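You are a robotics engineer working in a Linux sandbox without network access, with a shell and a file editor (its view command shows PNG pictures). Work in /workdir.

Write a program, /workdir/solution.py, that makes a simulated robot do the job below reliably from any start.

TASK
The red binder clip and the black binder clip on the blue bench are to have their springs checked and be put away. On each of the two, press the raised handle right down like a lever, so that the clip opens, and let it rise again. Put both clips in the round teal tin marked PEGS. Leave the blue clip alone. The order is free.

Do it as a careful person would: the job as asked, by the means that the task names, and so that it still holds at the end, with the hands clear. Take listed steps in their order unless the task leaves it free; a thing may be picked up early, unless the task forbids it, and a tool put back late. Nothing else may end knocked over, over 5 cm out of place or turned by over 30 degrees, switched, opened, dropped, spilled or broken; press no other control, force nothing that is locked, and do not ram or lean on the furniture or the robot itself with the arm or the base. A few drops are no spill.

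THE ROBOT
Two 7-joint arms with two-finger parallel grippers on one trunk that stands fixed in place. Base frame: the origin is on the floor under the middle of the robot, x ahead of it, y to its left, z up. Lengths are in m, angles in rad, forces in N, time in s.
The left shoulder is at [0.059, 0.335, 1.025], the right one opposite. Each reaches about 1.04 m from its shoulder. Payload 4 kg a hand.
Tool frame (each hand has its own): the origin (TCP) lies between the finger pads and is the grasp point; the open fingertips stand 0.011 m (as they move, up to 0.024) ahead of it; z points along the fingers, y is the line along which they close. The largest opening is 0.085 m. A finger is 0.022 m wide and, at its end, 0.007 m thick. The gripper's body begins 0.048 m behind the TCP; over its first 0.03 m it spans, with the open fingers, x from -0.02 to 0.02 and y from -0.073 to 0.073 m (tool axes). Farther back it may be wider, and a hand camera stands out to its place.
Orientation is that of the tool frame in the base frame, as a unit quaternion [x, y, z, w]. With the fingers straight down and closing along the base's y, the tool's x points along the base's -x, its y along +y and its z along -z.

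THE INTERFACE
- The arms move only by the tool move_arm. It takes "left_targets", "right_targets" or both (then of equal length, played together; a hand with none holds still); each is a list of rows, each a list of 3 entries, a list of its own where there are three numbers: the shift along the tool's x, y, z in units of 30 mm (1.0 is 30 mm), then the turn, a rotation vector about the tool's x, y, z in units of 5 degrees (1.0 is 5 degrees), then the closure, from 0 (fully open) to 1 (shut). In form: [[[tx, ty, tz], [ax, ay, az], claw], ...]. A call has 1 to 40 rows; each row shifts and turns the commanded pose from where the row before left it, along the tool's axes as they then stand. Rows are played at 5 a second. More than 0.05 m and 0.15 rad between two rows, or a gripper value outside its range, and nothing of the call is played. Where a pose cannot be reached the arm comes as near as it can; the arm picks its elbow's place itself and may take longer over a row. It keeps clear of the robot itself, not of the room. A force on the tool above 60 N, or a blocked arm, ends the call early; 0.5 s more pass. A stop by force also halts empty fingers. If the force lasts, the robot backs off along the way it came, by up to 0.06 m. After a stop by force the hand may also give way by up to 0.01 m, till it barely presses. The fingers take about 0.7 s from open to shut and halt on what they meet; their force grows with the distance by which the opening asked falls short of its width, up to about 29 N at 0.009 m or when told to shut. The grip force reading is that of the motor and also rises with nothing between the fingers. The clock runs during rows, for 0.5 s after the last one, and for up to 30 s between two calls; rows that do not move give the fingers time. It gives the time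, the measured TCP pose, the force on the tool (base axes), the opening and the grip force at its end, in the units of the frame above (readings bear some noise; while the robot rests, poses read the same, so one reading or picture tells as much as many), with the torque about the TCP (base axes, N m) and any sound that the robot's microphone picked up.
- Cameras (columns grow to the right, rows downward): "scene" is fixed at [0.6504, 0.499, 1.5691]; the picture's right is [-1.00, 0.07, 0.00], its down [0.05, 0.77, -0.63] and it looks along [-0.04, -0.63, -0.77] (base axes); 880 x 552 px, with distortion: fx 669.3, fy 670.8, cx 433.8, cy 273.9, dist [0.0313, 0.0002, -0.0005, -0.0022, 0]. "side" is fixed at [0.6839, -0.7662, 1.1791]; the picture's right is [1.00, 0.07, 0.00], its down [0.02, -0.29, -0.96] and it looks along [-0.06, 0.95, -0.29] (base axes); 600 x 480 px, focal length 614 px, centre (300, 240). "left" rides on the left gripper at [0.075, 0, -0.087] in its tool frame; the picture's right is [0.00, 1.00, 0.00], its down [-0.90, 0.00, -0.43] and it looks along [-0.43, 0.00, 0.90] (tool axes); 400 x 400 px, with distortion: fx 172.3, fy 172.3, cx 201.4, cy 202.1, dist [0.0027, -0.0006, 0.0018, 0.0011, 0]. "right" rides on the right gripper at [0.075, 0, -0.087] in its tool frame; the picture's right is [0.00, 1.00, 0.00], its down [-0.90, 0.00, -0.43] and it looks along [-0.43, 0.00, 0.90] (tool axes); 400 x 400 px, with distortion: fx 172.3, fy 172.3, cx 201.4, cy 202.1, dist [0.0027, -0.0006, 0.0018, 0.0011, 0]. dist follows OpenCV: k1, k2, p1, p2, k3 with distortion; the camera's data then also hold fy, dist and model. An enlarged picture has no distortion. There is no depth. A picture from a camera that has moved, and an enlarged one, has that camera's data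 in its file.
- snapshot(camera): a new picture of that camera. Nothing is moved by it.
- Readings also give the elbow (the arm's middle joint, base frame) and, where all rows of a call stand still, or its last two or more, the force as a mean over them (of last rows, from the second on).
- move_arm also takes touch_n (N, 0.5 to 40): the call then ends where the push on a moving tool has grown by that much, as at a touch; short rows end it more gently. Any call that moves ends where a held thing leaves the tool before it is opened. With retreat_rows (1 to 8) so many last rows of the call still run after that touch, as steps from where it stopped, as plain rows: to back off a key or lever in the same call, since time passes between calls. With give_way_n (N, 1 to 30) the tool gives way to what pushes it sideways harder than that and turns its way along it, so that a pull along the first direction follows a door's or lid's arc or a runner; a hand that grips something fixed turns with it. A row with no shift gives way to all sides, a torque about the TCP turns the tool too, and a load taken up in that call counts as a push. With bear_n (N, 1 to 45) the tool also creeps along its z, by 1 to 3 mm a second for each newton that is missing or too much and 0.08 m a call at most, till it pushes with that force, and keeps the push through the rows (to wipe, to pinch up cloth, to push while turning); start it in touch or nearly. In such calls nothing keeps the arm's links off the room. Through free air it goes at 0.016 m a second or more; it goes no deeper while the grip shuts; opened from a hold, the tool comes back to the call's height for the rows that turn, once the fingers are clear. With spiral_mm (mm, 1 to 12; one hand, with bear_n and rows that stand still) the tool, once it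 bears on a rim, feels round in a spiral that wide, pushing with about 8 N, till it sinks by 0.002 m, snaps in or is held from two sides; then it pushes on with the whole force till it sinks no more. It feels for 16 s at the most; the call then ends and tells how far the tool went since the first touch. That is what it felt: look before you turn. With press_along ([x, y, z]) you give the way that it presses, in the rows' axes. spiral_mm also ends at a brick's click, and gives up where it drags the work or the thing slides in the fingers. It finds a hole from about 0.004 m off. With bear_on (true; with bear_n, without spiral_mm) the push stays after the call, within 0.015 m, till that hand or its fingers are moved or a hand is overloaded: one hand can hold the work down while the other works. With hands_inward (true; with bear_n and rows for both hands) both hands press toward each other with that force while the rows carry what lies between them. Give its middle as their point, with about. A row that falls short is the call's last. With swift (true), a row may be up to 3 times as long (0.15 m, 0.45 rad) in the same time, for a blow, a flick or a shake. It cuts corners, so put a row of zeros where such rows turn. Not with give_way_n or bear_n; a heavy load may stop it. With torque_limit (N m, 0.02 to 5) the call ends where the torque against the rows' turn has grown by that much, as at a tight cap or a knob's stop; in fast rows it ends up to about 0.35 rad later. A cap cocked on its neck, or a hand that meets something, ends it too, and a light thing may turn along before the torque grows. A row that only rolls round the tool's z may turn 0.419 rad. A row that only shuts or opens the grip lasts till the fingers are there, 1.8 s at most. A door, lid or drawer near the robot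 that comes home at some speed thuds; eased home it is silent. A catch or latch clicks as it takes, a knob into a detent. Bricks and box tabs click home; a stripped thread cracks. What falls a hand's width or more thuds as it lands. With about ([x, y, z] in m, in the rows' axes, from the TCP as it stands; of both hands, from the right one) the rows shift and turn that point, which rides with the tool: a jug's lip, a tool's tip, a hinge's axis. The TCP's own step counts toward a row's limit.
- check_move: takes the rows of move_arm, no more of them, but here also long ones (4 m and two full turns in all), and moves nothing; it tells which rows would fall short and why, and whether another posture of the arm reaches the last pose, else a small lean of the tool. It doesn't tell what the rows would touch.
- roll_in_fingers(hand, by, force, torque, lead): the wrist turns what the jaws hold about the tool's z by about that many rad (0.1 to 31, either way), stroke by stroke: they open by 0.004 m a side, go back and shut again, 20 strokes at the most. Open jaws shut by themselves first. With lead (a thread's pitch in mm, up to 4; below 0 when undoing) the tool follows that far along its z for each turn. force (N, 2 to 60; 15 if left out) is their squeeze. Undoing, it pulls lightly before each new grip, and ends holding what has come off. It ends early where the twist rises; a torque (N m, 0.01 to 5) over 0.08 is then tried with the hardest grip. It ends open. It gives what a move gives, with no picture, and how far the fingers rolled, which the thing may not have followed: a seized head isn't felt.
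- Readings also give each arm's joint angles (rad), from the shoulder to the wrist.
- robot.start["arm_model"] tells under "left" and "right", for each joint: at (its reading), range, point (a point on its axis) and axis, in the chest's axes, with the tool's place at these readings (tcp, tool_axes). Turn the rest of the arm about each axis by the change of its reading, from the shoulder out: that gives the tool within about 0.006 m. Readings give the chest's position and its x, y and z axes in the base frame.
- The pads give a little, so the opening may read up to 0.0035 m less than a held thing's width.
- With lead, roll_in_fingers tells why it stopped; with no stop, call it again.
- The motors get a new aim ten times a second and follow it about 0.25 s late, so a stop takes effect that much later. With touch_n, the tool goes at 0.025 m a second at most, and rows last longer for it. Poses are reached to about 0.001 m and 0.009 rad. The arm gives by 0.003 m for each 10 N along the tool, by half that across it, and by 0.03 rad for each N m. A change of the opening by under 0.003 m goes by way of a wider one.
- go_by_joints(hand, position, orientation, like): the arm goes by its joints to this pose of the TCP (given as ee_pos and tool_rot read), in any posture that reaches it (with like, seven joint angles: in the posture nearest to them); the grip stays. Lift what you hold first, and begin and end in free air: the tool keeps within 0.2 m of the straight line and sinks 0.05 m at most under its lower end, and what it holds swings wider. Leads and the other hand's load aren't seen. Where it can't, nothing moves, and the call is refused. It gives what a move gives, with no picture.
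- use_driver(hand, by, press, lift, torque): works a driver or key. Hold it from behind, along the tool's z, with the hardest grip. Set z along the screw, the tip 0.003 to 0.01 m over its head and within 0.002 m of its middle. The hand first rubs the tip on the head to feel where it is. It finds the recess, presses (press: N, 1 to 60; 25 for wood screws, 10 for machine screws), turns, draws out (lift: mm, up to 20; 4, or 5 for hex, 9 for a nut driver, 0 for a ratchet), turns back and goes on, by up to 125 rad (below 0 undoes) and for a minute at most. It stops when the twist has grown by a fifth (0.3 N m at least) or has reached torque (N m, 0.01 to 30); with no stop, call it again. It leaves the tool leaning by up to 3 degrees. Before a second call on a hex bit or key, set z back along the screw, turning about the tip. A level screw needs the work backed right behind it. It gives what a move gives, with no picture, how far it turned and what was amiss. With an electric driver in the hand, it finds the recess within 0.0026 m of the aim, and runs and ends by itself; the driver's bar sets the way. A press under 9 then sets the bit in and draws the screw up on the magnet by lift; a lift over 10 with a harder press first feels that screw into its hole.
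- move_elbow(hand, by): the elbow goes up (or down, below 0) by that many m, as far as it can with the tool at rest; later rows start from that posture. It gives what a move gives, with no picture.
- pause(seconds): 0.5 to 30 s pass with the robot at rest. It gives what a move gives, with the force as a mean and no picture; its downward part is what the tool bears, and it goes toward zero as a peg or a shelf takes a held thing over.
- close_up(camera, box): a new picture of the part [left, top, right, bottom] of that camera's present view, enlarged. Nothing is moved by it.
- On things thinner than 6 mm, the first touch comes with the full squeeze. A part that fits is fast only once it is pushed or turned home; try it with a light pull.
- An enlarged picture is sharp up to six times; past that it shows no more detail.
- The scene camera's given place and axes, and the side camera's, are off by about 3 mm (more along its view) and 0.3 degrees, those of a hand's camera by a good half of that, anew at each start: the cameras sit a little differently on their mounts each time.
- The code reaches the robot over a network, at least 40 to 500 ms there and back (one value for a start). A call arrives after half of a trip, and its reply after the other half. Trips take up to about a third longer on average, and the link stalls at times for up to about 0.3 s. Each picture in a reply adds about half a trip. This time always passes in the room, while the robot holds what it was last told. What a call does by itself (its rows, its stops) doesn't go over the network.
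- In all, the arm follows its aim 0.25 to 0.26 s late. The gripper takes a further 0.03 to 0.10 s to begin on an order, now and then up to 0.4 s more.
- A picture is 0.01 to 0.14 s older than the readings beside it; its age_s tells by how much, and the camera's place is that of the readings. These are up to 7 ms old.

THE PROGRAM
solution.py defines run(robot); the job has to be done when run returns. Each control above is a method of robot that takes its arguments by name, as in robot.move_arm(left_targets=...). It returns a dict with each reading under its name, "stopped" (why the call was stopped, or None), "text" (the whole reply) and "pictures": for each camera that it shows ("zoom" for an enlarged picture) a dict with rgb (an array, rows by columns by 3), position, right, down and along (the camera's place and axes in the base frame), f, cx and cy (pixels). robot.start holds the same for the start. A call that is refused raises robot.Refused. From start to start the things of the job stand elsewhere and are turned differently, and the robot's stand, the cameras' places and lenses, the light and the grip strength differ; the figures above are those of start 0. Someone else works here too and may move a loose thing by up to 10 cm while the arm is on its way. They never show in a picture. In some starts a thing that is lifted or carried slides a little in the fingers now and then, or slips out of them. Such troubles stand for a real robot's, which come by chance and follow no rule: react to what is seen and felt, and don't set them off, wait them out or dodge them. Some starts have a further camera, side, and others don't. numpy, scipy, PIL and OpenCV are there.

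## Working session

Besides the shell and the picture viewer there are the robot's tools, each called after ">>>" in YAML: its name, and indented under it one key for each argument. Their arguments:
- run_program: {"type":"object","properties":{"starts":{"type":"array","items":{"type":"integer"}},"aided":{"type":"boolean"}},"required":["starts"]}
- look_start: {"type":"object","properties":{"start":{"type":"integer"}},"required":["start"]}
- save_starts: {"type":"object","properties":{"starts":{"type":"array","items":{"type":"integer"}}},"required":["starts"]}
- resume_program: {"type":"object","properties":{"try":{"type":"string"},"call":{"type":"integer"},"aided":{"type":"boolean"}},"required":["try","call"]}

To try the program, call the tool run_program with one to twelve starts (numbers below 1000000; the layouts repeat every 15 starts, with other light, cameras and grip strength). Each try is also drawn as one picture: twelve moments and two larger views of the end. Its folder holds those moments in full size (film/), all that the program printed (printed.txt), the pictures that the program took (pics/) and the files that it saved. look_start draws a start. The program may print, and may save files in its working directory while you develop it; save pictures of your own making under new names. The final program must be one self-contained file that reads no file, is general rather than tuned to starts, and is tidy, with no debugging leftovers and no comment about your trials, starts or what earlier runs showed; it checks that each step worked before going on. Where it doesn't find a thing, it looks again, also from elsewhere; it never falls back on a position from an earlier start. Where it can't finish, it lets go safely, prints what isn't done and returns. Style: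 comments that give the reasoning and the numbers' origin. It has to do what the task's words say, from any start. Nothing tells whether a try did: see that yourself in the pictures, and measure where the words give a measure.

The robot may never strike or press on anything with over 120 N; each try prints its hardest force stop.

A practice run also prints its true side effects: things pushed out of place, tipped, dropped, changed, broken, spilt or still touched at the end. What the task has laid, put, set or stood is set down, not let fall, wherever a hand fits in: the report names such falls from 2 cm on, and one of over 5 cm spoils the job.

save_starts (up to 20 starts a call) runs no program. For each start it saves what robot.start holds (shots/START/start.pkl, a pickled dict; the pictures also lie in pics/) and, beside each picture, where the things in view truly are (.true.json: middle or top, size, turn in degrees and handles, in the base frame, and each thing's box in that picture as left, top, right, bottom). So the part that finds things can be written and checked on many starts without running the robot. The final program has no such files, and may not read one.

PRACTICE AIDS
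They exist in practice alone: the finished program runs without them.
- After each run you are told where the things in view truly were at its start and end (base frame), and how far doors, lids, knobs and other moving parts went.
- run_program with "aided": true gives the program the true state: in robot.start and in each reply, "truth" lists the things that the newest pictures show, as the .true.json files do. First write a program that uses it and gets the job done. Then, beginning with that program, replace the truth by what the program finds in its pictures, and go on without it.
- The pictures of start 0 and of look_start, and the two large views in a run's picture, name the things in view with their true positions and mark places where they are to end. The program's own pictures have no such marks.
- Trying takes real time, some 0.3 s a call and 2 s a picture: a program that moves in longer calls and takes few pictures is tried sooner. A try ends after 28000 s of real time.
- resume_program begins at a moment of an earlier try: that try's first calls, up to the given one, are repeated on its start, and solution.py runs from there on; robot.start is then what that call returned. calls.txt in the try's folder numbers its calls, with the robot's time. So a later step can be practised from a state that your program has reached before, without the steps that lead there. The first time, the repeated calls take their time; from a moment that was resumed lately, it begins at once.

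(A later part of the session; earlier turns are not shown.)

View /workdir/pics/ov0.png

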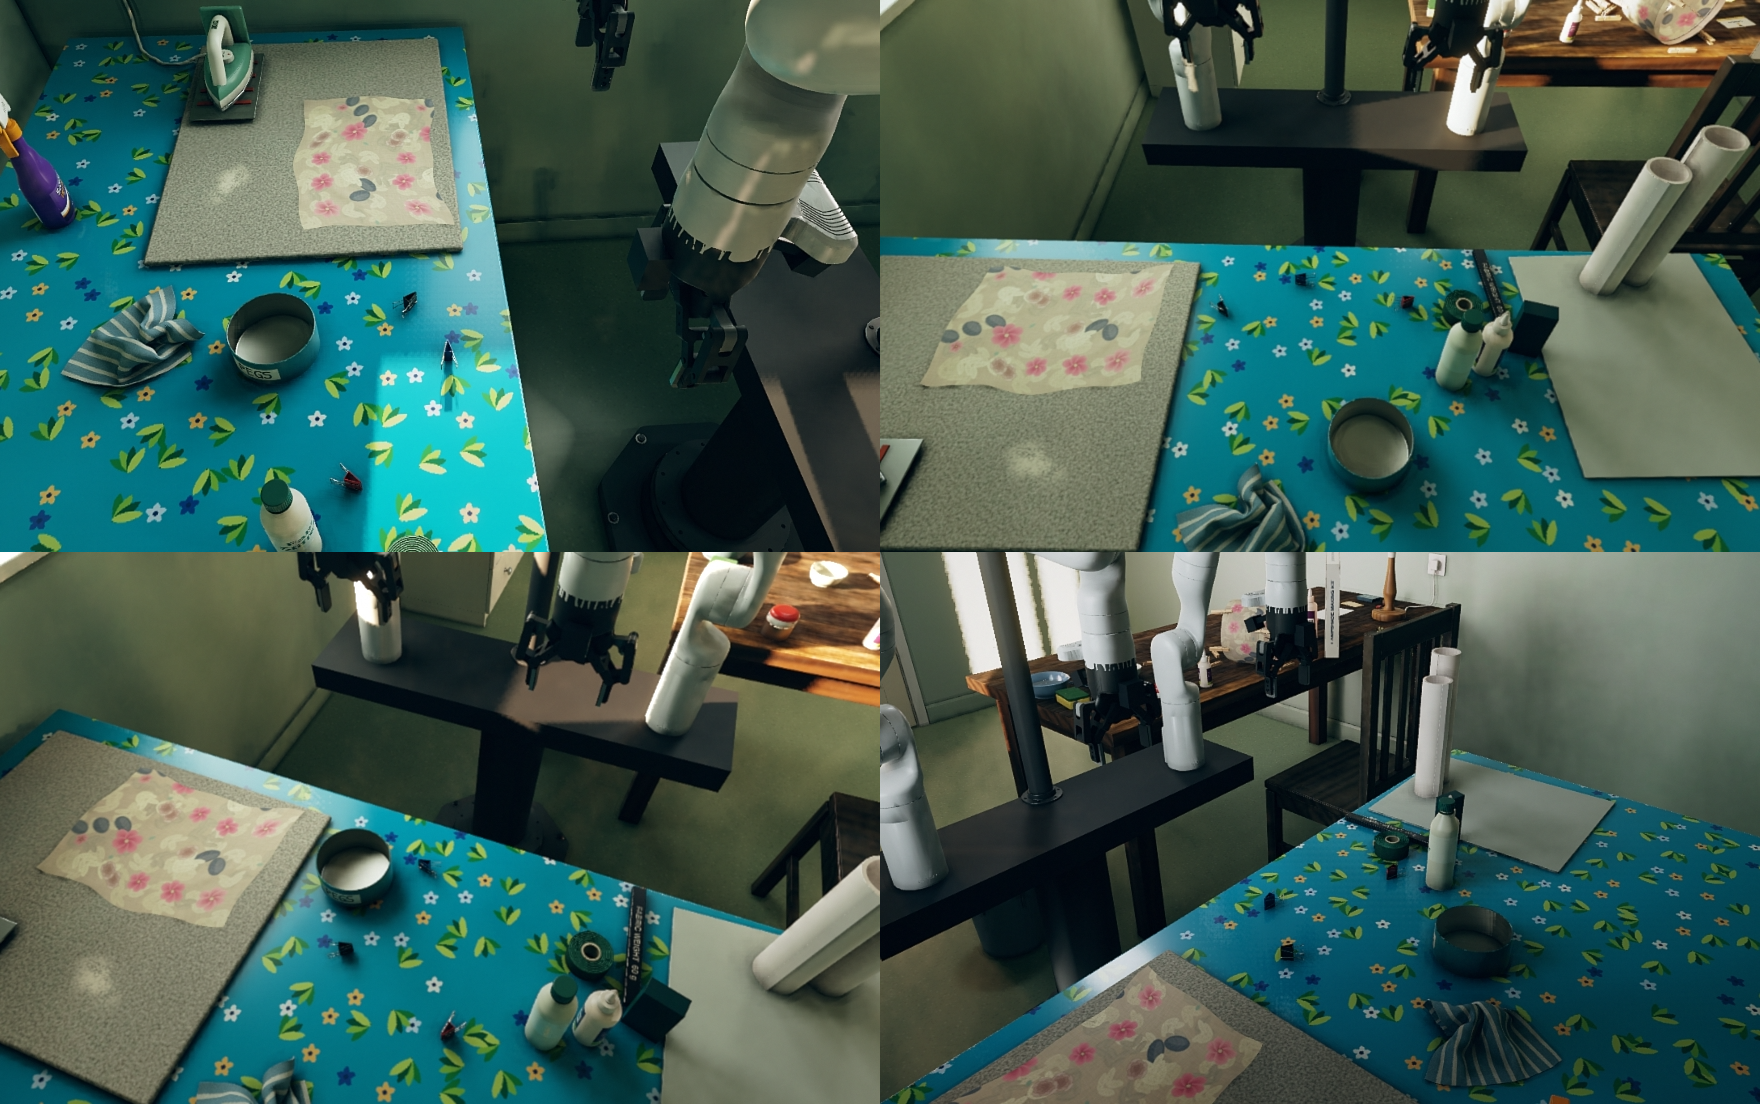

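View /workdir/pics/ov1.png

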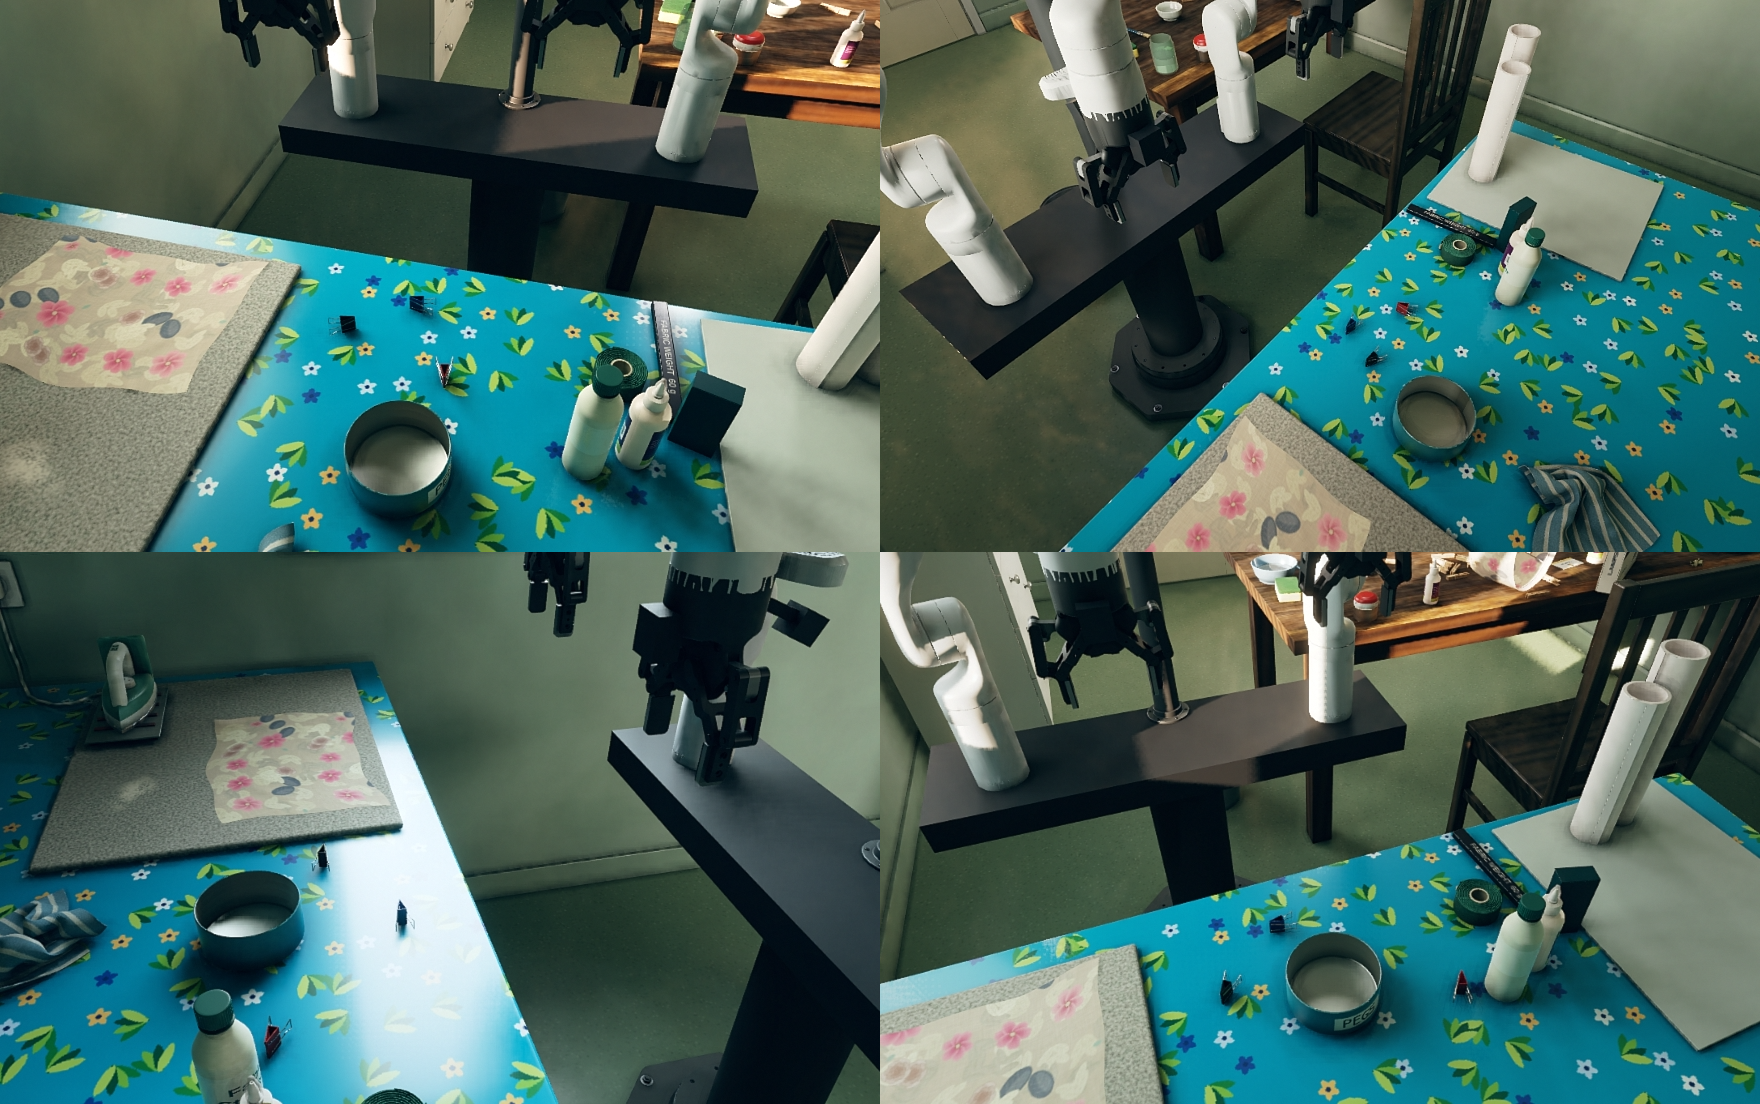

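View /workdir/pics/ov2.png

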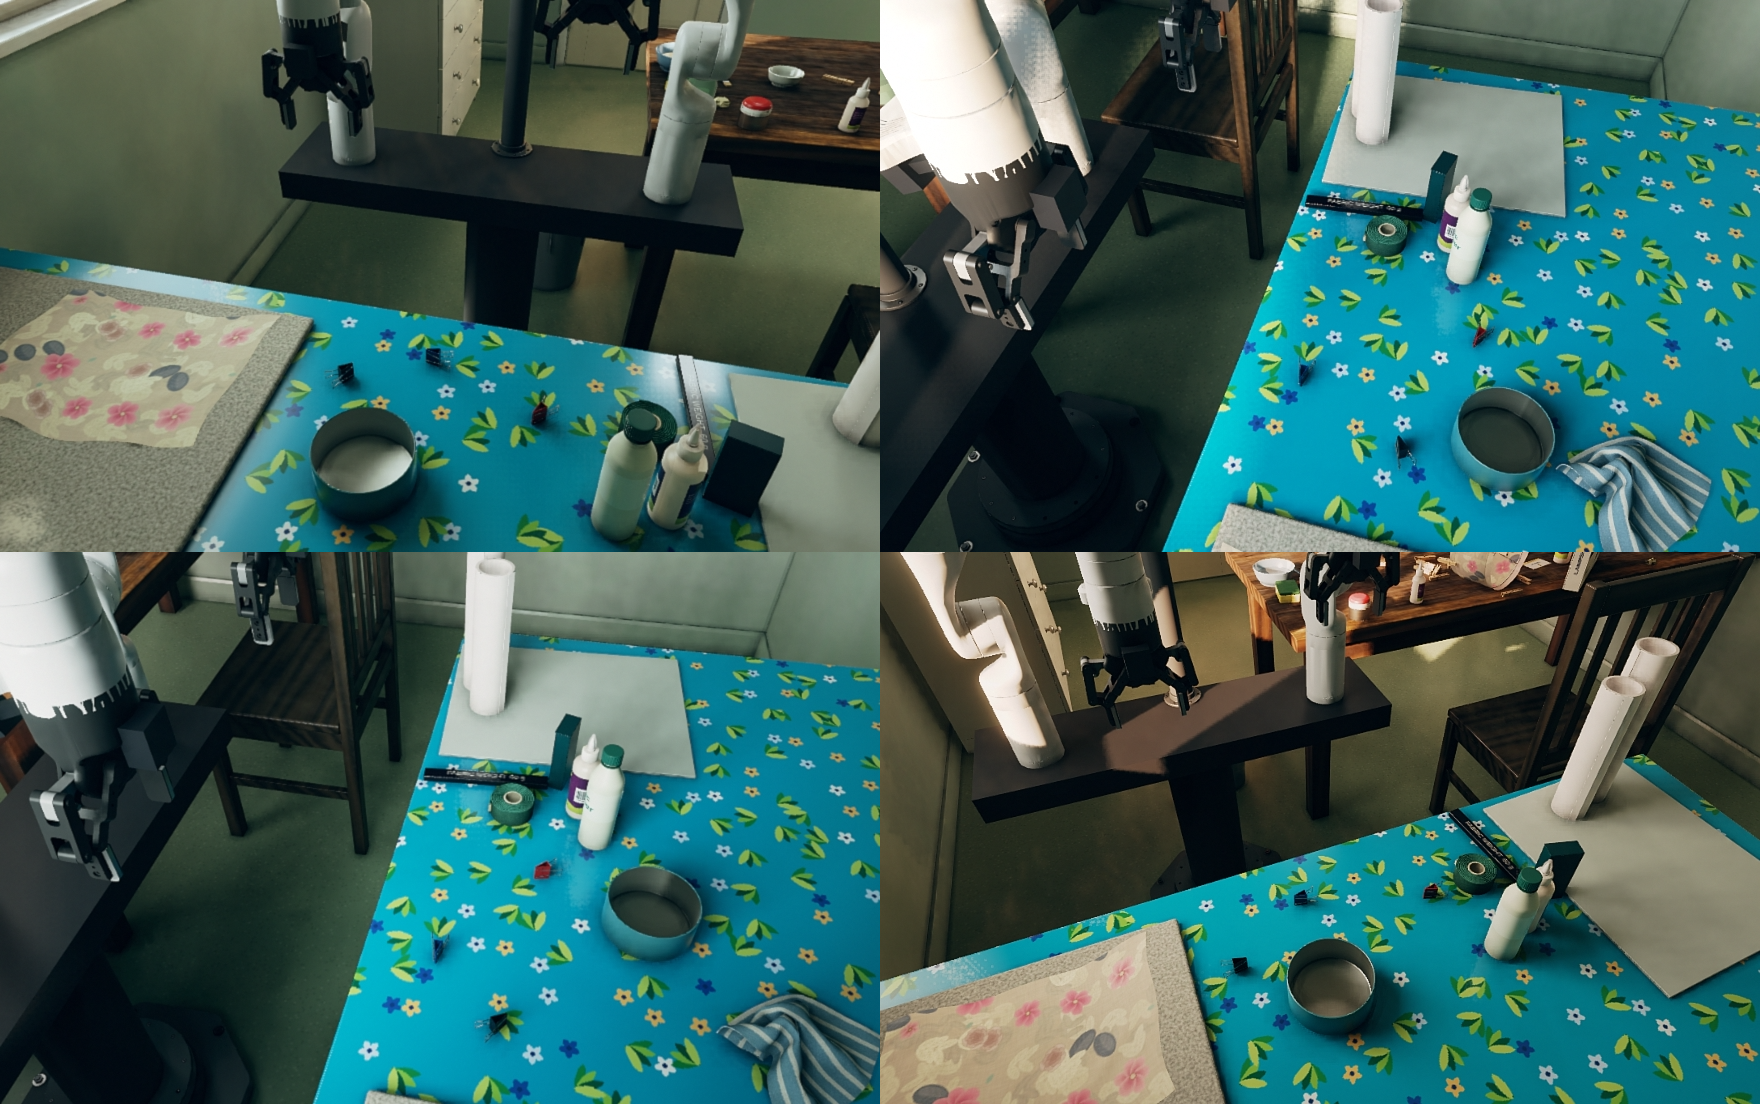

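View /workdir/pics/ov3.png

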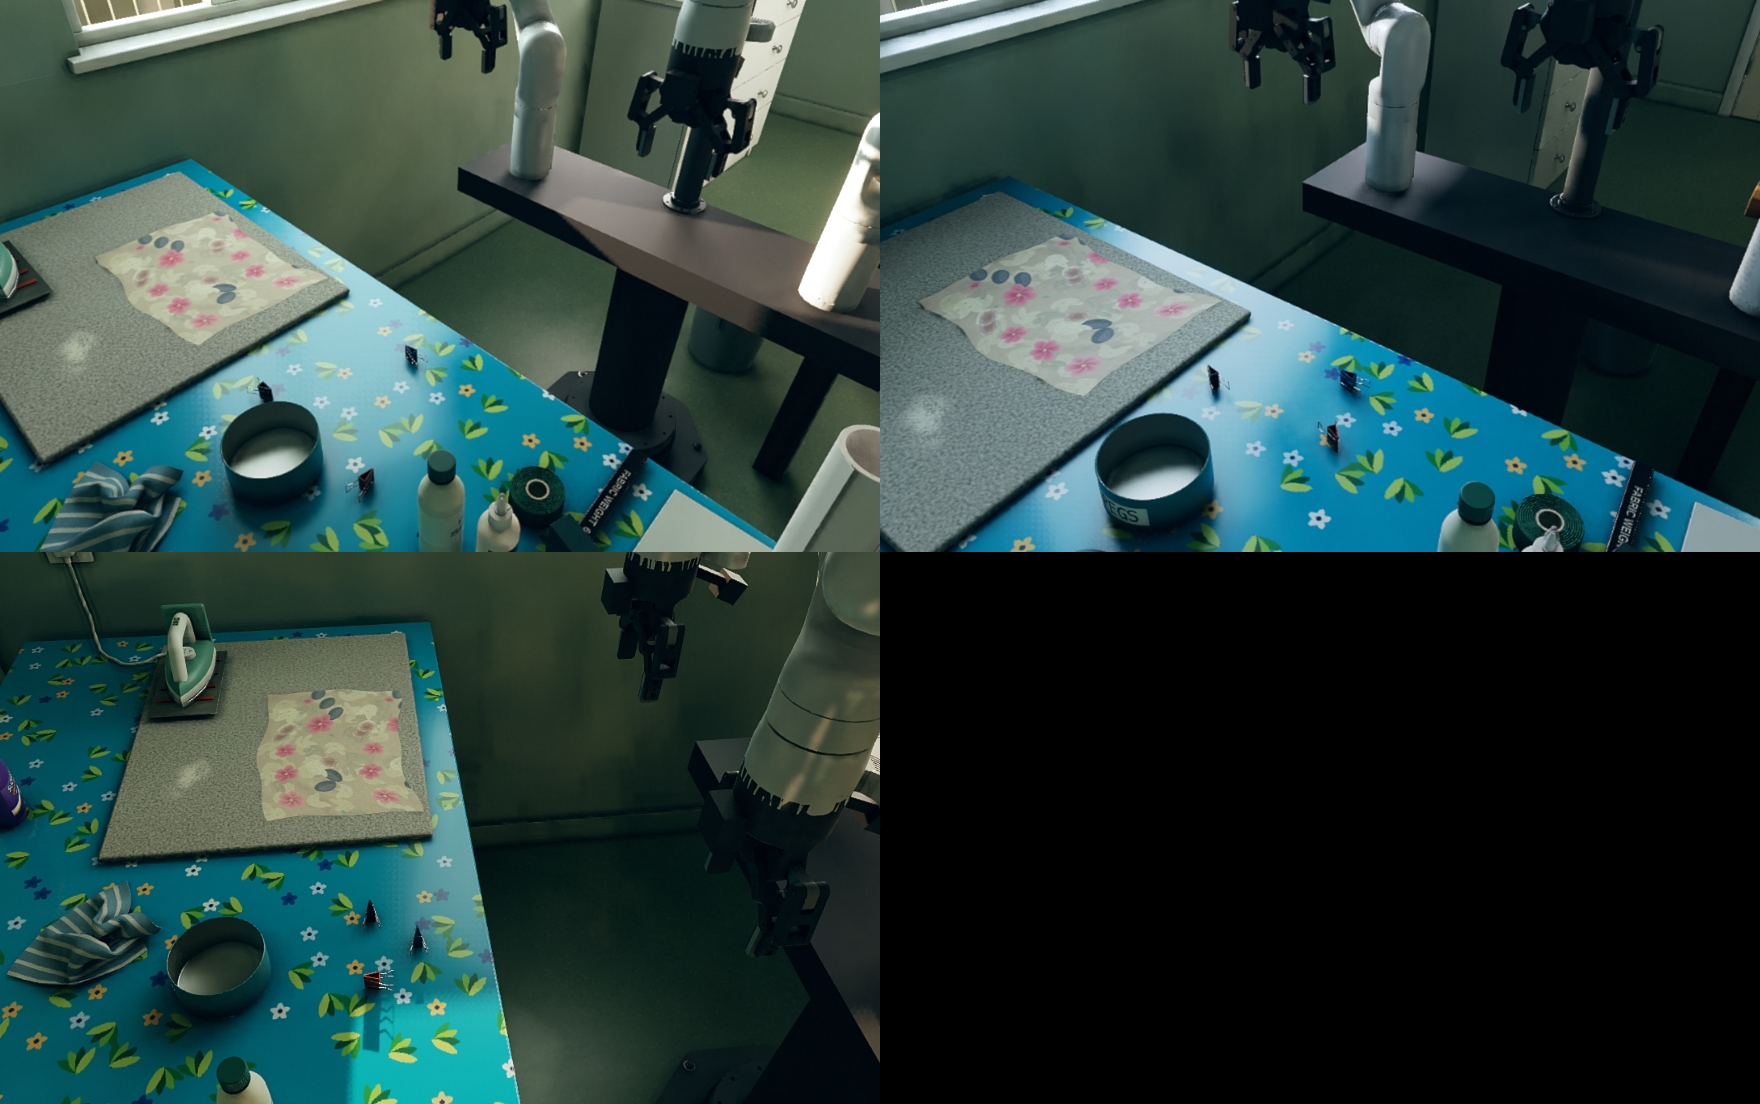

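```bash
cd /workdir; cat > base.py <<'E'
import numpy as np, cv2, pickle
from scipy.spatial.transform import Rotation as Rot

def project(pic, P):
    d = np.atleast_2d(P) - np.asarray(pic['position'])
    z = d @ np.asarray(pic['along']); x = d @ np.asarray(pic['right']) / z; y = d @ np.asarray(pic['down']) / z
    if pic.get('dist') is not None:
        k1,k2,p1,p2,k3 = pic['dist']; r2 = x*x+y*y; s = 1+k1*r2+k2*r2*r2+k3*r2**3
        x,y = x*s+2*p1*x*y+p2*(r2+2*x*x), y*s+p1*(r2+2*y*y)+2*p2*x*y
    return np.stack([pic['cx']+pic['f']*x, pic['cy']+pic.get('fy',pic['f'])*y],-1)

def down(yaw):
    return Rot.from_euler('z',yaw)*Rot.from_quat([0,1,0,0])

class Arm:
    def __init__(s, robot, side, r):
        s.robot=robot; s.side=side; s.r=r
        s.p=np.array(r[side+'_ee_pos']); s.R=Rot.from_quat(r[side+'_tool_rot']); s.claw=0.0
    def rows(s,p,R,claw,step=0.04,astep=0.13):
        p=np.array(p,float)
        rv=(s.R.inv()*R).as_rotvec()
        n=max(1,int(np.ceil(max(np.linalg.norm(p-s.p)/step,np.linalg.norm(rv)/astep))))
        out=[];Rc=s.R
        for i in range(n):
            out.append([list(Rc.inv().apply((p-s.p)/n)/0.03),list(np.degrees(rv/n)/5),claw])
            Rc=Rc*Rot.from_rotvec(rv/n)
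        return out
    def go(s,p=None,R=None,claw=None,step=0.04,hold=0,**kw):
        p=s.p if p is None else p; R=s.R if R is None else R; claw=s.claw if claw is None else claw
        rows=s.rows(p,R,claw,step)+[[[0,0,0],[0,0,0],claw]]*hold
        for i in range(0,len(rows),40):
            r=s.robot.move_arm(**{s.side+'_targets':rows[i:i+40]},**kw)
        s.p=np.array(p,float); s.R=R; s.claw=claw; s.r=r
        print('go',s.side,np.round(p,4),'->',r[s.side+'_ee_pos'],r[s.side+'_tool_rot'],'w',r[s.side+'_gripper_width'],'gf',r[s.side+'_grasp_force'],'F',r[s.side+'_wrist_force'],r['stopped'],'t',r['time'],list(r['pictures']))
        return r
E
cat > exp1.py <<'E'
def run(robot):
    r=robot.start
    T={t['name']:t for t in r['truth']}
    print(r['truth'])
    h=np.array(T['black binder clip handle']['centre'])
    c=min([t for t in r['truth'] if t['name']=='binder clip'],key=lambda t:np.linalg.norm(np.array(t['centre'])-h))
    P=np.array(c['centre'])
    for cam in ('scene','side'):
        u,v=project(r['pictures'][cam],P)[0]
        z=robot.close_up(camera=cam,box=[int(u-40),int(v-40),int(u+40),int(v+40)])
        print(z['text']); print({k:(v if k!='rgb' else v.shape) for k,v in z['pictures']['zoom'].items()})
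    a=Arm(robot,'right',r)
    r=a.go([P[0]+0.06,P[1],0.88],down(0)); print(r['text'])
    r=robot.snapshot(camera='right'); print(r['text'])
    for pos in ([P[0]+0.06,P[1],0.82],[P[0],P[1],0.82]):
        a.go(pos)
        r=robot.snapshot(camera='right')
        u,v=project(r['pictures']['right'],P)[0]
        z=robot.close_up(camera='right',box=[int(u-45),int(v-45),int(u+45),int(v+45)])
        print({k:(v if k!='rgb' else v.shape) for k,v in z['pictures']['zoom'].items()})
E
cat base.py exp1.py > solution.py
```

```text
(no output)
```

>>> run_program:
  starts: [0]
  aided: true

```text
start 0: the program ran to its end; ended at 8 s after 10 calls; force stops 0; side effects: none; picture: runs/002_start0/film.png
truly, at the start (base frame, m): red binder clip handle middle [0.739, 0.174, 0.772], turned to -0.0 degrees (shut 0.0, open 32.0); black binder clip handle middle [0.651, -0.09, 0.772], turned to -0.0 degrees (shut 0.0, open 32.0); binder clip middle [0.734, 0.165, 0.772], turned 149.0 degrees; peg tin middle [0.841, -0.037, 0.786], turned 158.0 degrees; binder clip middle [0.657, -0.098, 0.772], turned -141.0 degrees; blue binder clip handle middle [0.594, -0.001, 0.772], turned to -0.0 degrees (shut 0.0, open 32.0); black fabric weight middle [0.612, 0.34, 0.766], turned -85.0 degrees; ribbon roll middle [0.662, 0.278, 0.774], turned -90.0 degrees; binder clip middle [0.604, 0.0, 0.772], turned -90.0 degrees; lid middle [0.79, 0.242, 0.923], turned -115.0 degrees; nozzle cap middle [0.765, 0.3, 0.898], turned -112.0 degrees; glue nozzle middle [0.765, 0.3, 0.886], turned -112.0 degrees; pin tin lid middle [0.726, 0.369, 0.867], turned to -0.0 degrees (shut 0.0, open 120.0); lining roll middle [0.585, 0.537, 0.895], turned 50.0 degrees; stiffener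 bottle middle [0.79, 0.242, 0.844], turned -115.0 degrees; pin tin middle [0.73, 0.368, 0.814], turned -105.0 degrees
truly, at the end (base frame, m): red binder clip handle middle [0.739, 0.174, 0.772], turned to -0.0 degrees (shut 0.0, open 32.0); black binder clip handle middle [0.651, -0.09, 0.772], turned to -0.0 degrees (shut 0.0, open 32.0); binder clip middle [0.734, 0.165, 0.772], turned 149.0 degrees; peg tin middle [0.841, -0.037, 0.786], turned 158.0 degrees; binder clip middle [0.657, -0.098, 0.772], turned -141.0 degrees; binder clip middle [0.604, 0.0, 0.772], turned -90.0 degrees; blue binder clip handle middle [0.594, -0.001, 0.772], turned to -0.0 degrees (shut 0.0, open 32.0); floral fabric piece middle [0.711, -0.423, 0.773]; stiffener bottle middle [0.79, 0.242, 0.844], turned -115.0 degrees; striped rag middle [1.027, -0.053, 0.773]; ribbon roll middle [0.662, 0.278, 0.774], turned -90.0 degrees; lid middle [0.79, 0.242, 0.923], turned -115.0 degrees; black fabric weight middle [0.612, 0.34, 0.766], turned -85.0 degrees; nozzle cap middle [0.765, 0.3, 0.898], turned -112.0 degrees; glue nozzle middle [0.765, 0.3, 0.886], turned -112.0 degrees; spare glue bottle middle [0.765, 0.3, 0.818], turned -112.0 degrees
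truly, parts that move: red binder clip handle turns from 0 (shut) to 32 (open) degrees: -0 at the start, -0 to -0 on the way, -0 at the end; black binder clip handle turns from 0 (shut) to 32 (open) degrees: -0 at the start, -0 to -0 on the way, -0 at the end; blue binder clip handle turns from 0 (shut) to 32 (open) degrees: -0 at the start, -0 to -0 on the way, -0 at the end; pin tin lid turns from 0 (shut) to 120 (open) degrees: -0 at the start, -0 to -0 on the way, -0 at the end
 [0.76, 0.928]}, {'name': 'pin tin', 'centre': [0.73, 0.368, 0.814], 'size': [0.052, 0.024, 0.108], 'yaw': -105.0, 'tilt': 0, 'foot_top_z': [0.76, 0.868]}]
6.87 times; it has an f, cx and cy of its own
{'position': array([0.6504, 0.499 , 1.5691]), 'right': array([-0.9975,  0.0707,  0.    ]), 'down': array([ 0.0548,  0.7722, -0.633 ]), 'along': array([-0.0448, -0.6314, -0.7742]), 'f': 4598.5, 'cx': 671.7, 'cy': 74.7, 'age_s': 0.048, 'rgb': (548, 880, 3)}
6.00 times; it has an f, cx and cy of its own
{'position': array([ 0.6839, -0.7662,  1.1791]), 'right': array([0.9977, 0.0677, 0.    ]), 'down': array([ 0.0199, -0.2936, -0.9557]), 'along': array([-0.0647,  0.9535, -0.2943]), 'f': 3686.6, 'cx': 216.0, 'cy': -690.0, 'age_s': 0.047, 'rgb': (480, 600, 3)}
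go right [ 0.717 -0.098  0.88 ] -> [0.7193, -0.0999, 0.881] [0.0, 1.0, 0.001, -0.001] w 0.085 gf 0.1 F [-0.6, -1.0, 0.5] None t 3.3 []
time: 3.3
left_ee_pos: [0.4233, 0.1794, 1.0791]
left_tool_rot: [0.0, 1.0, 0.0, 0.0]
left_wrist_force: [-0.2, -0.2, -0.7]
left_ft_torque: [-0.01, 0.0, 0.02]
left_gripper_width: 0.0851
left_grasp_force: 0.1
left_joint angles: [-0.187, 0.278, -0.766, 1.51, 0.194, 1.433, 2.553]
left_elbow: [0.1659, 0.3567, 1.4301]
right_ee_pos: [0.7193, -0.0999, 0.881]
right_tool_rot: [0.0, 1.0, 0.001, -0.001]
right_wrist_force: [-0.6, -1.0, 0.5]
right_ft_torque: [-0.05, 0.01, -0.01]
right_gripper_width: 0.085
right_grasp_force: 0.1
right_joint angles: [0.216, 1.213, -0.721, 0.421, 0.665, 1.604, 2.653]
right_elbow: [0.4457, -0.2547, 1.1774]
right joints allow a turn about the tool's z of: [5.934, -0.349]
chest position: [-0.0001, 0.0002, 1.0248]
chest axes: [[1.0, 0.0, 0.0], [0.0, 1.0, 0.0], [0.0, 0.0, 1.0]]
taken
go right [ 0.717 -0.098  0.82 ] -> [0.7179, -0.098, 0.8205] [0.001, 1.0, 0.0, 0.001] w 0.085 gf 0.1 F [-1.3, -0.3, -0.3] None t 4.8 []
{'position': array([ 0.6432, -0.0977,  0.9072]), 'right': array([1.e-03, 1.e+00, 5.e-04]), 'down': array([ 0.9025, -0.0011,  0.4306]), 'along': array([ 4.306e-01,  1.000e-04, -9.025e-01]), 'f': 763.3, 'cx': 206.4, 'cy': 475.8, 'age_s': 0.03, 'rgb': (400, 400, 3)}
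go right [ 0.657 -0.098  0.82 ] -> [0.6552, -0.0992, 0.8208] [0.0, 1.0, 0.001, 0.001] w 0.085 gf 0.1 F [-0.6, 0.4, 0.0] None t 7.1 []
{'position': array([ 0.5806, -0.0994,  0.9075]), 'right': array([0.001 , 1.    , 0.0011]), 'down': array([ 0.9028, -0.0014,  0.4301]), 'along': array([ 4.301e-01,  6.000e-04, -9.028e-01]), 'f': 765.4, 'cx': 197.6, 'cy': 152.0, 'age_s': 0.025, 'rgb': (400, 400, 3)}
```

```bash
cd /workdir; ls -R runs/002_start0; cat runs/002_start0/calls.txt | cut -c1-200; cat > mont.py <<'E'
import sys,cv2,numpy as np
def mont(files,out,cols=3,w=560,h=None):
    ims=[]
    for f in files:
        im=cv2.imread(f) if isinstance(f,str) else f
        H=h or w
        s=min(w/im.shape[1],H/im.shape[0]); im=cv2.resize(im,None,fx=s,fy=s,interpolation=cv2.INTER_CUBIC if s>1 else cv2.INTER_AREA)
        c=np.zeros((H,w,3),np.uint8); c[:im.shape[0],:im.shape[1]]=im[:H,:w]
        if isinstance(f,str): cv2.putText(c,'/'.join(f.split('/')[-3::2]),(3,14),0,0.45,(0,255,255),1)
        ims.append(c)
    while len(ims)%cols: ims.append(ims[0]*0)
    cv2.imwrite(out,np.vstack([np.hstack(ims[i:i+cols]) for i in range(0,len(ims),cols)]))
if __name__=='__main__':
    mont(sys.argv[4:],sys.argv[1],int(sys.argv[2]),int(sys.argv[3]))
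E
python3 mont.py pics/m1.png 3 600 $(ls runs/002_start0/pics/*.png | grep -v /000_)
```

```text
runs/002_start0:
calls.txt
film
film.png
pics
printed.txt
solution.py

runs/002_start0/film:
00_0s.png
01_0s.png
02_0s.png
03_5s.png
04_5s.png
05_5s.png
06_5s.png
07_5s.png
08_5s.png
09_8s.png
10_8s.png
11_8s.png

runs/002_start0/pics:
000_left.json
000_left.png
000_right.json
000_right.png
000_scene.json
000_scene.png
000_side.json
000_side.png
001_zoom.json
001_zoom.png
002_zoom.json
002_zoom.png
004_right.json
004_right.png
006_right.json
006_right.png
007_zoom.json
007_zoom.png
010_right.json
010_right.png
011_zoom.json
011_zoom.png
1 0.2 s close_up
2 0.4 s close_up
3 3.3 s move_arm
4 3.5 s snapshot
5 4.8 s move_arm
6 4.9 s snapshot
7 5.1 s close_up
8 7.1 s move_arm
9 7.2 s snapshot
10 7.5 s close_up
```

View /workdir/pics/m1.png

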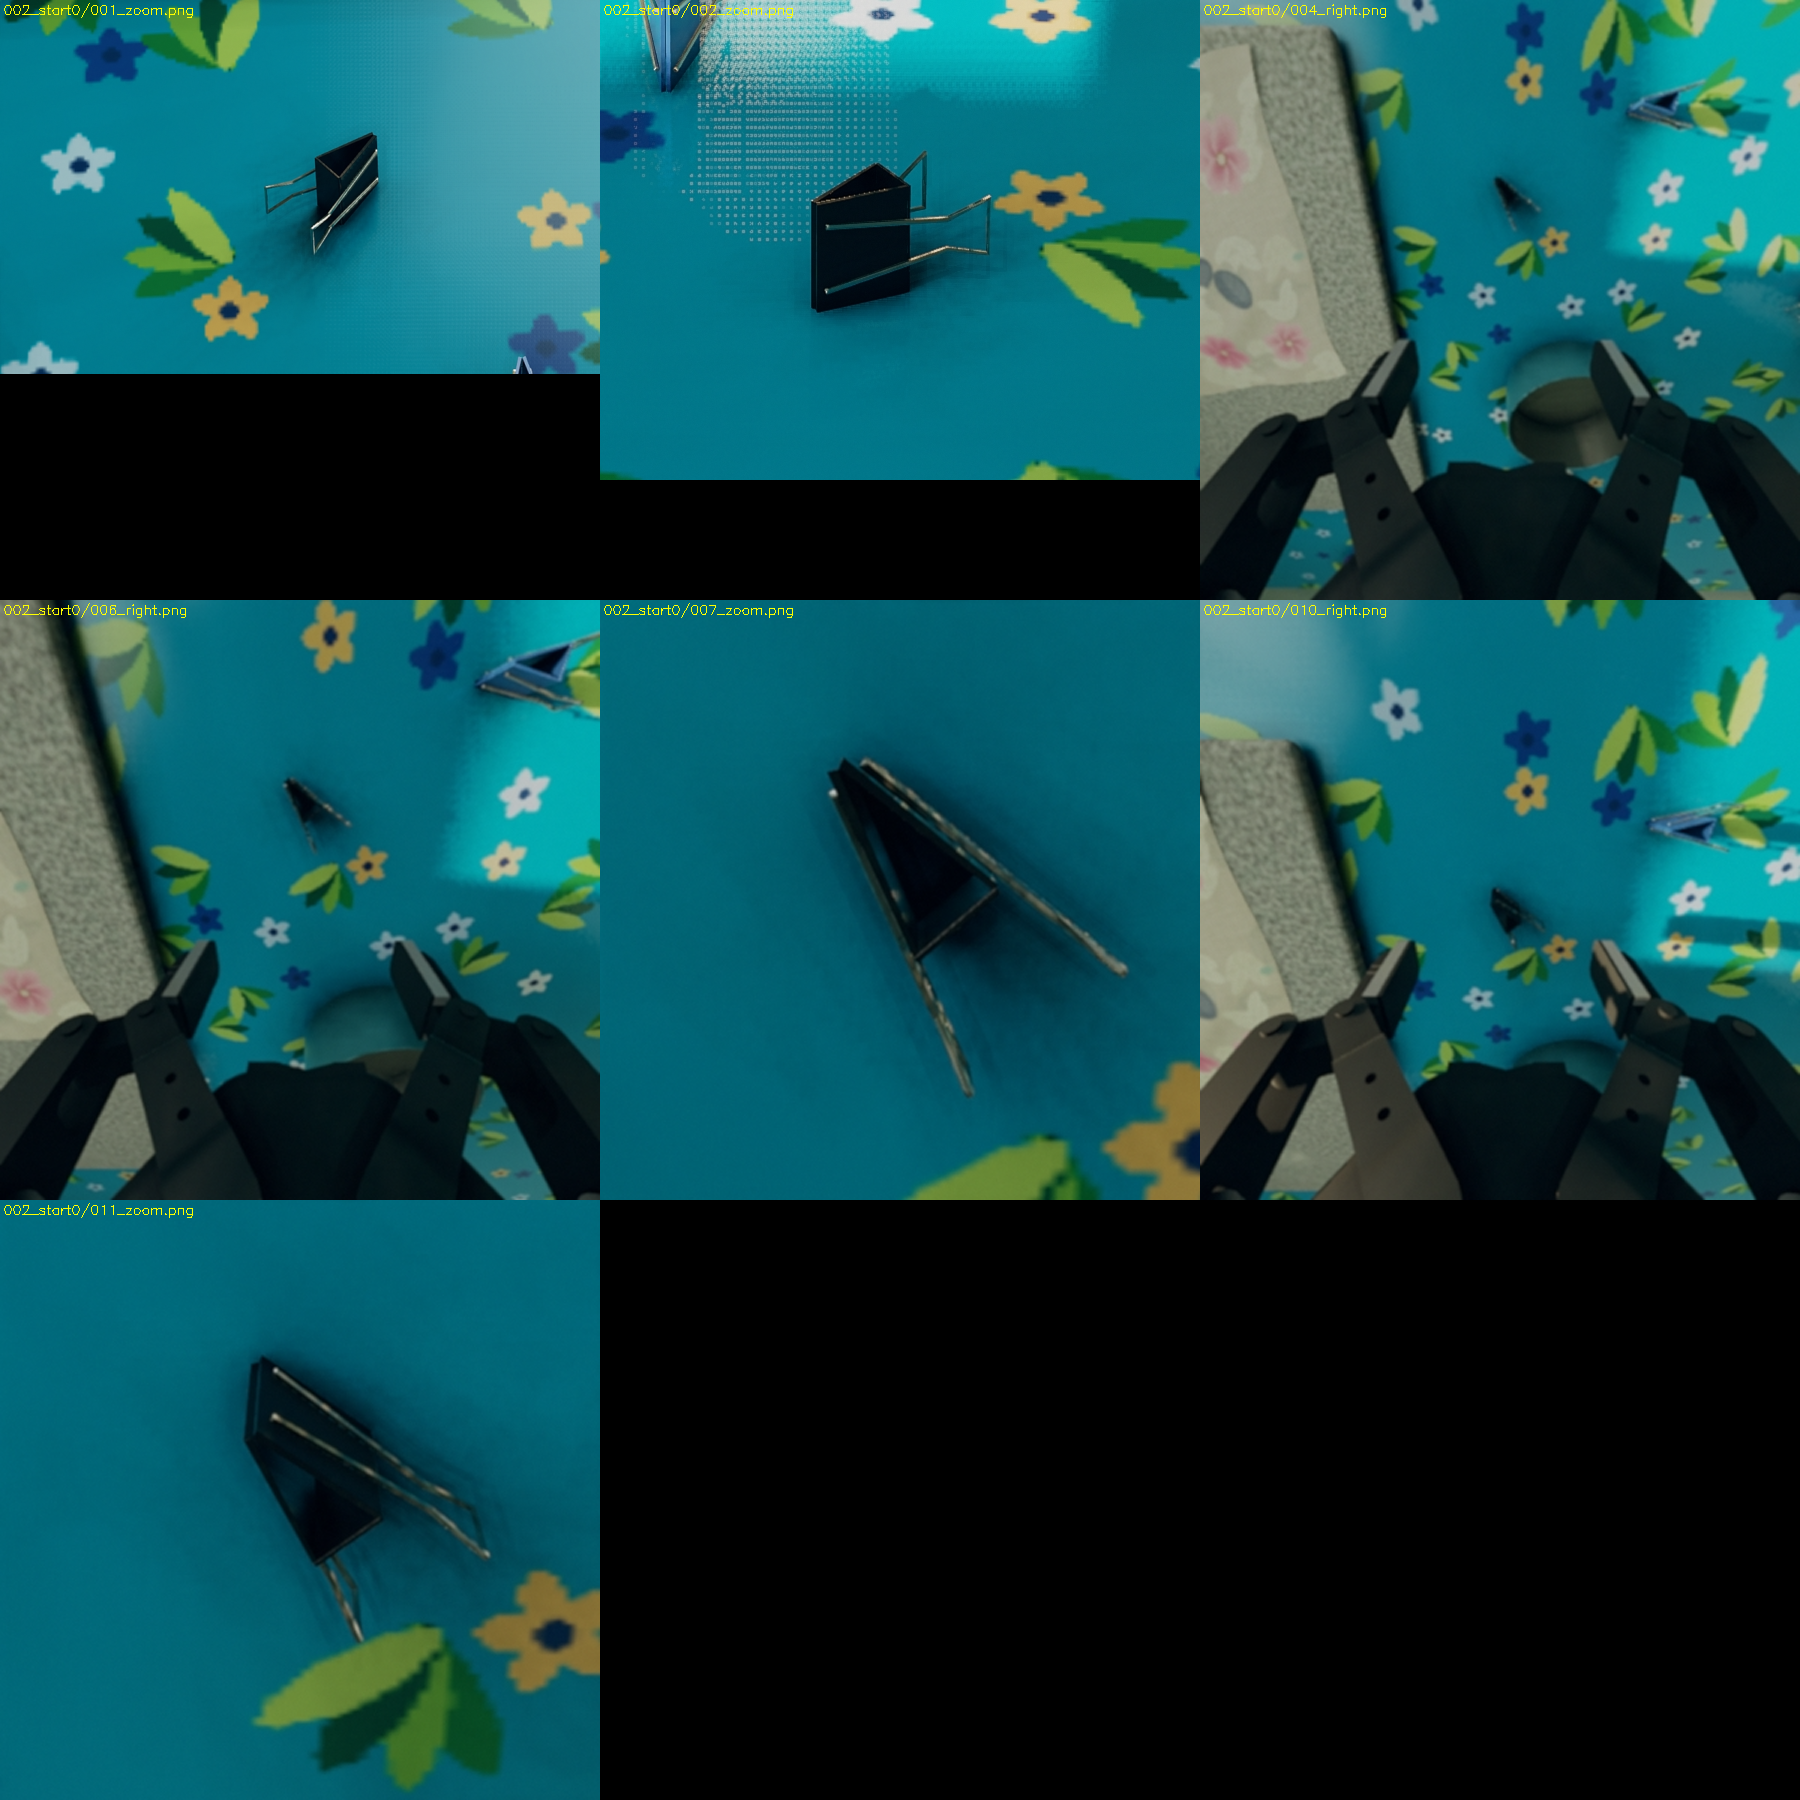

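```bash
cd /workdir; cat > meas.py <<'E'
import json,numpy as np
from base import *
def ray(pic,u,v):
    d=np.array(pic['along'])+np.array(pic['right'])*(u-pic['cx'])/pic['f']+np.array(pic['down'])*(v-pic['cy'])/pic['f']
    return np.array(pic['position']),d
def at(pic,u,v,z):
    o,d=ray(pic,u,v); return o+d*(z-o[2])/d[2]
def tri(rs):
    A=0;b=0
    for o,d in rs:
        d=d/np.linalg.norm(d); M=np.eye(3)-np.outer(d,d); A=A+M; b=b+M@o
    return np.linalg.solve(A,b)
L=lambda n:json.load(open(f'runs/002_start0/pics/{n}.json'))
a=L('007_zoom'); b=L('011_zoom'); s=L('002_zoom')
c=np.array([0.657,-0.098,0.76]); R=Rot.from_euler('z',-141,degrees=True)
loc=lambda P:np.round(R.inv().apply(P-c)*1000,1)
A=lambda u,v:ray(a,(u-600)/1.5,(v-600)/1.5); B=lambda u,v:ray(b,u/1.5,(v-1200)/1.5)
for n,p,q in [('nose1',(845,759),(263,1357)),('nose2',(829,771),(251,1362))]: print(n,loc(at(a,(p[0]-600)/1.5,(p[1]-600)/1.5,0.785)))
for n,p,q in [('cornerR',(998,888),(382,1519)),('cornerL',(917,961),(316,1565)),('wireR top start',(868,763),(275,1416)),('wireR tip top',(1126,973),(488,1556)),('wireL tip top',(970,1094),(361,1641))]:
    print(n,loc(tri([A(*p),B(*q)])),loc(at(a,(p[0]-600)/1.5,(p[1]-600)/1.5,0.785)))
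print('nose top',loc(at(b,247/1.5,240/1.5,0.785)),'nose bottom',loc(at(b,257/1.5,158/1.5,0.76)))
# side view: intersect with plane of near handle
E
python3 meas.py; python3 -c "
import cv2
im=cv2.imread('runs/002_start0/pics/002_zoom.png')[130:330,190:410]
cv2.imwrite('pics/side_big.png',cv2.resize(im,None,fx=5,fy=5,interpolation=cv2.INTER_CUBIC))"
```

```text
nose1 [15.  -4.6 25. ]
nose2 [15.1 -2.7 25. ]
cornerR [-4.3 -9.  19.3] [-3.6 -9.  25. ]
cornerL [-4.8  2.3 18.3] [-4.   1.8 25. ]
wireR top start [13.6 -5.8 13.4] [13.3 -6.1 25. ]
wireR tip top [-21.5 -14.8  12.6] [-18.6 -14.3  25. ]
wireL tip top [-21.4   7.4  13. ] [-18.4   6.1  25. ]
nose top [17.3 -4.8 25. ] nose bottom [17.3 -5.4  0. ]
```

View /workdir/pics/side_big.png

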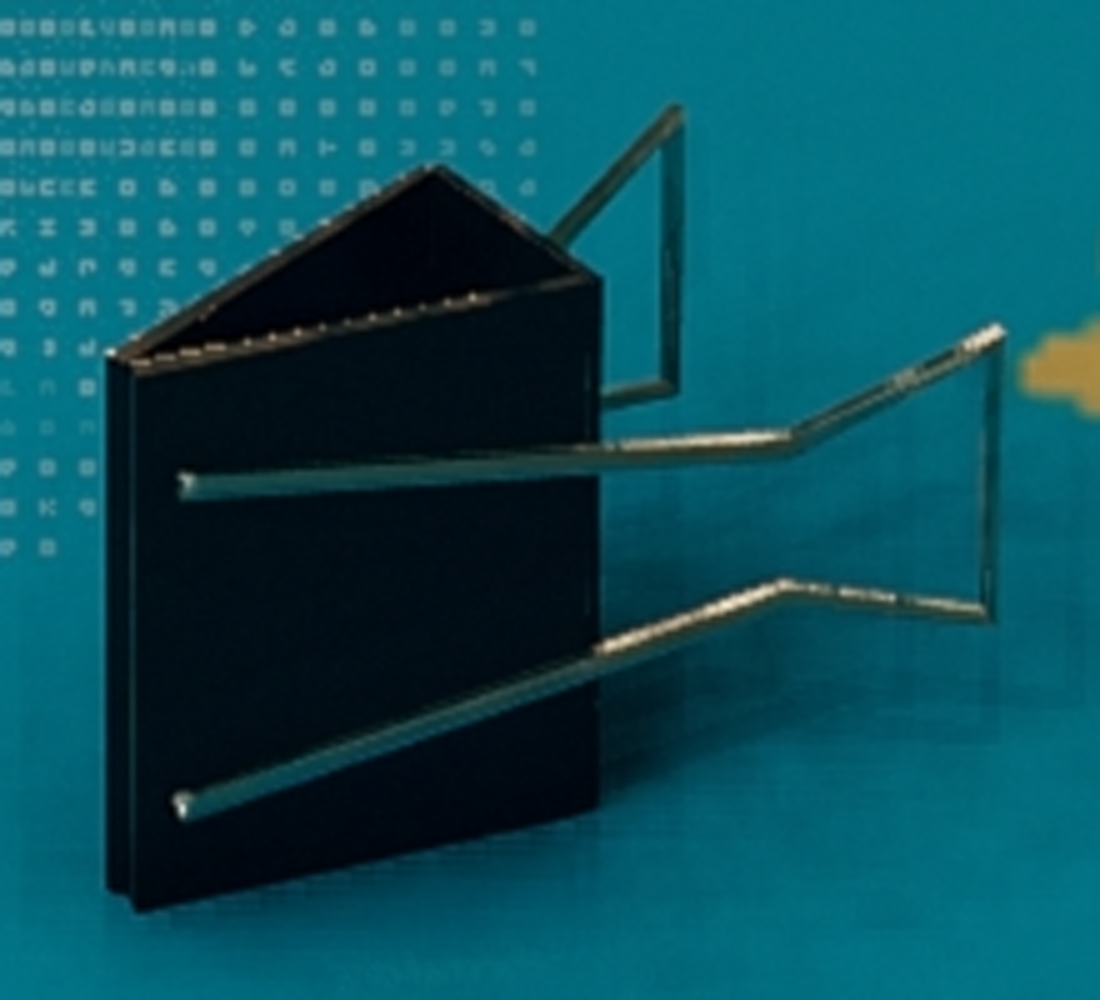

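```bash
cd /workdir; python3 - <<'E'
import json,glob,numpy as np
from base import *
out=[]
for i in range(15):
    th=json.load(open(f'shots/{i}/pics/000_scene.true.json'))['things']
    for h in th:
        if 'clip handle' in h['name']:
            cs=[t for t in th if t['name']=='binder clip' and np.linalg.norm(np.subtract(t['centre'],h['centre']))<0.02]
            if cs:
                c=cs[0];R=Rot.from_euler('z',c['yaw'],degrees=True).inv()
                out.append(np.r_[R.apply(np.subtract(h['pivot'],c['centre'])),R.apply(np.subtract(h['centre'],c['centre']))]*1000)
print(np.mean(out,0),np.std(out,0))
E
cat >> base.py <<'E'

def clip_truth(r,colour):
    T=r.get('truth') or []
    hs=[t for t in T if t['name']==colour+' binder clip handle']
    if not hs: return None,None
    h=hs[0]
    cs=[t for t in T if t['name']=='binder clip' and np.linalg.norm(np.subtract(t['centre'],h['centre']))<0.025]
    return (cs[0] if cs else None),h
def zoom(robot,r,cam,P,half):
    u,v=project(r['pictures'][cam],P)[0]
    return robot.close_up(camera=cam,box=[int(u-half),int(v-half),int(u+half),int(v+half)])
E
cat > exp2.py <<'E'
def run(robot):
    r0=r=robot.start
    c,h=clip_truth(r,'black')
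    yaw=np.radians(c['yaw']); Rc=Rot.from_euler('z',yaw)
    tip=np.array(c['centre'])+Rc.apply([-0.014,-0.0034,0])
    a=Arm(robot,'right',r)
    R=down(yaw+np.pi)   # tool x along the nose
    a.go([tip[0],tip[1],0.86],R,0.5)
    r=a.go([tip[0],tip[1],0.82],hold=3,step=0.02)
    robot.snapshot(camera='side'); zoom(robot,r0,'side',[tip[0],tip[1],0.92],160)
    r=a.go([tip[0],tip[1],0.789],hold=3,step=0.01)
    def look(r):
        s=robot.snapshot(camera='right')
        z=zoom(robot,s,'right',tip,45)
        c,h=clip_truth(s,'black'); print('   ',c,h)
    look(r)
    for w in [0.03,0.026,0.022,0.018,0.014,0.010,0.006,0.0,0.010,0.014,0.018,0.022,0.026,0.035]:
        r=a.go(claw=1-w/0.085,hold=3)
        print('asked',w)
        look(r)
        if w in (0,0.026): zoom(robot,r0,'side',tip+[0,0,0.02],50)
    a.go([tip[0],tip[1],0.86])
E
cat base.py exp2.py > solution.py
```

```text
[ -0.41574656  -9.30149473   0.           0.40154441 -10.23981968
   0.        ] [0.49313805 0.39898452 0.         0.44554814 0.33454945 0.        ]
```

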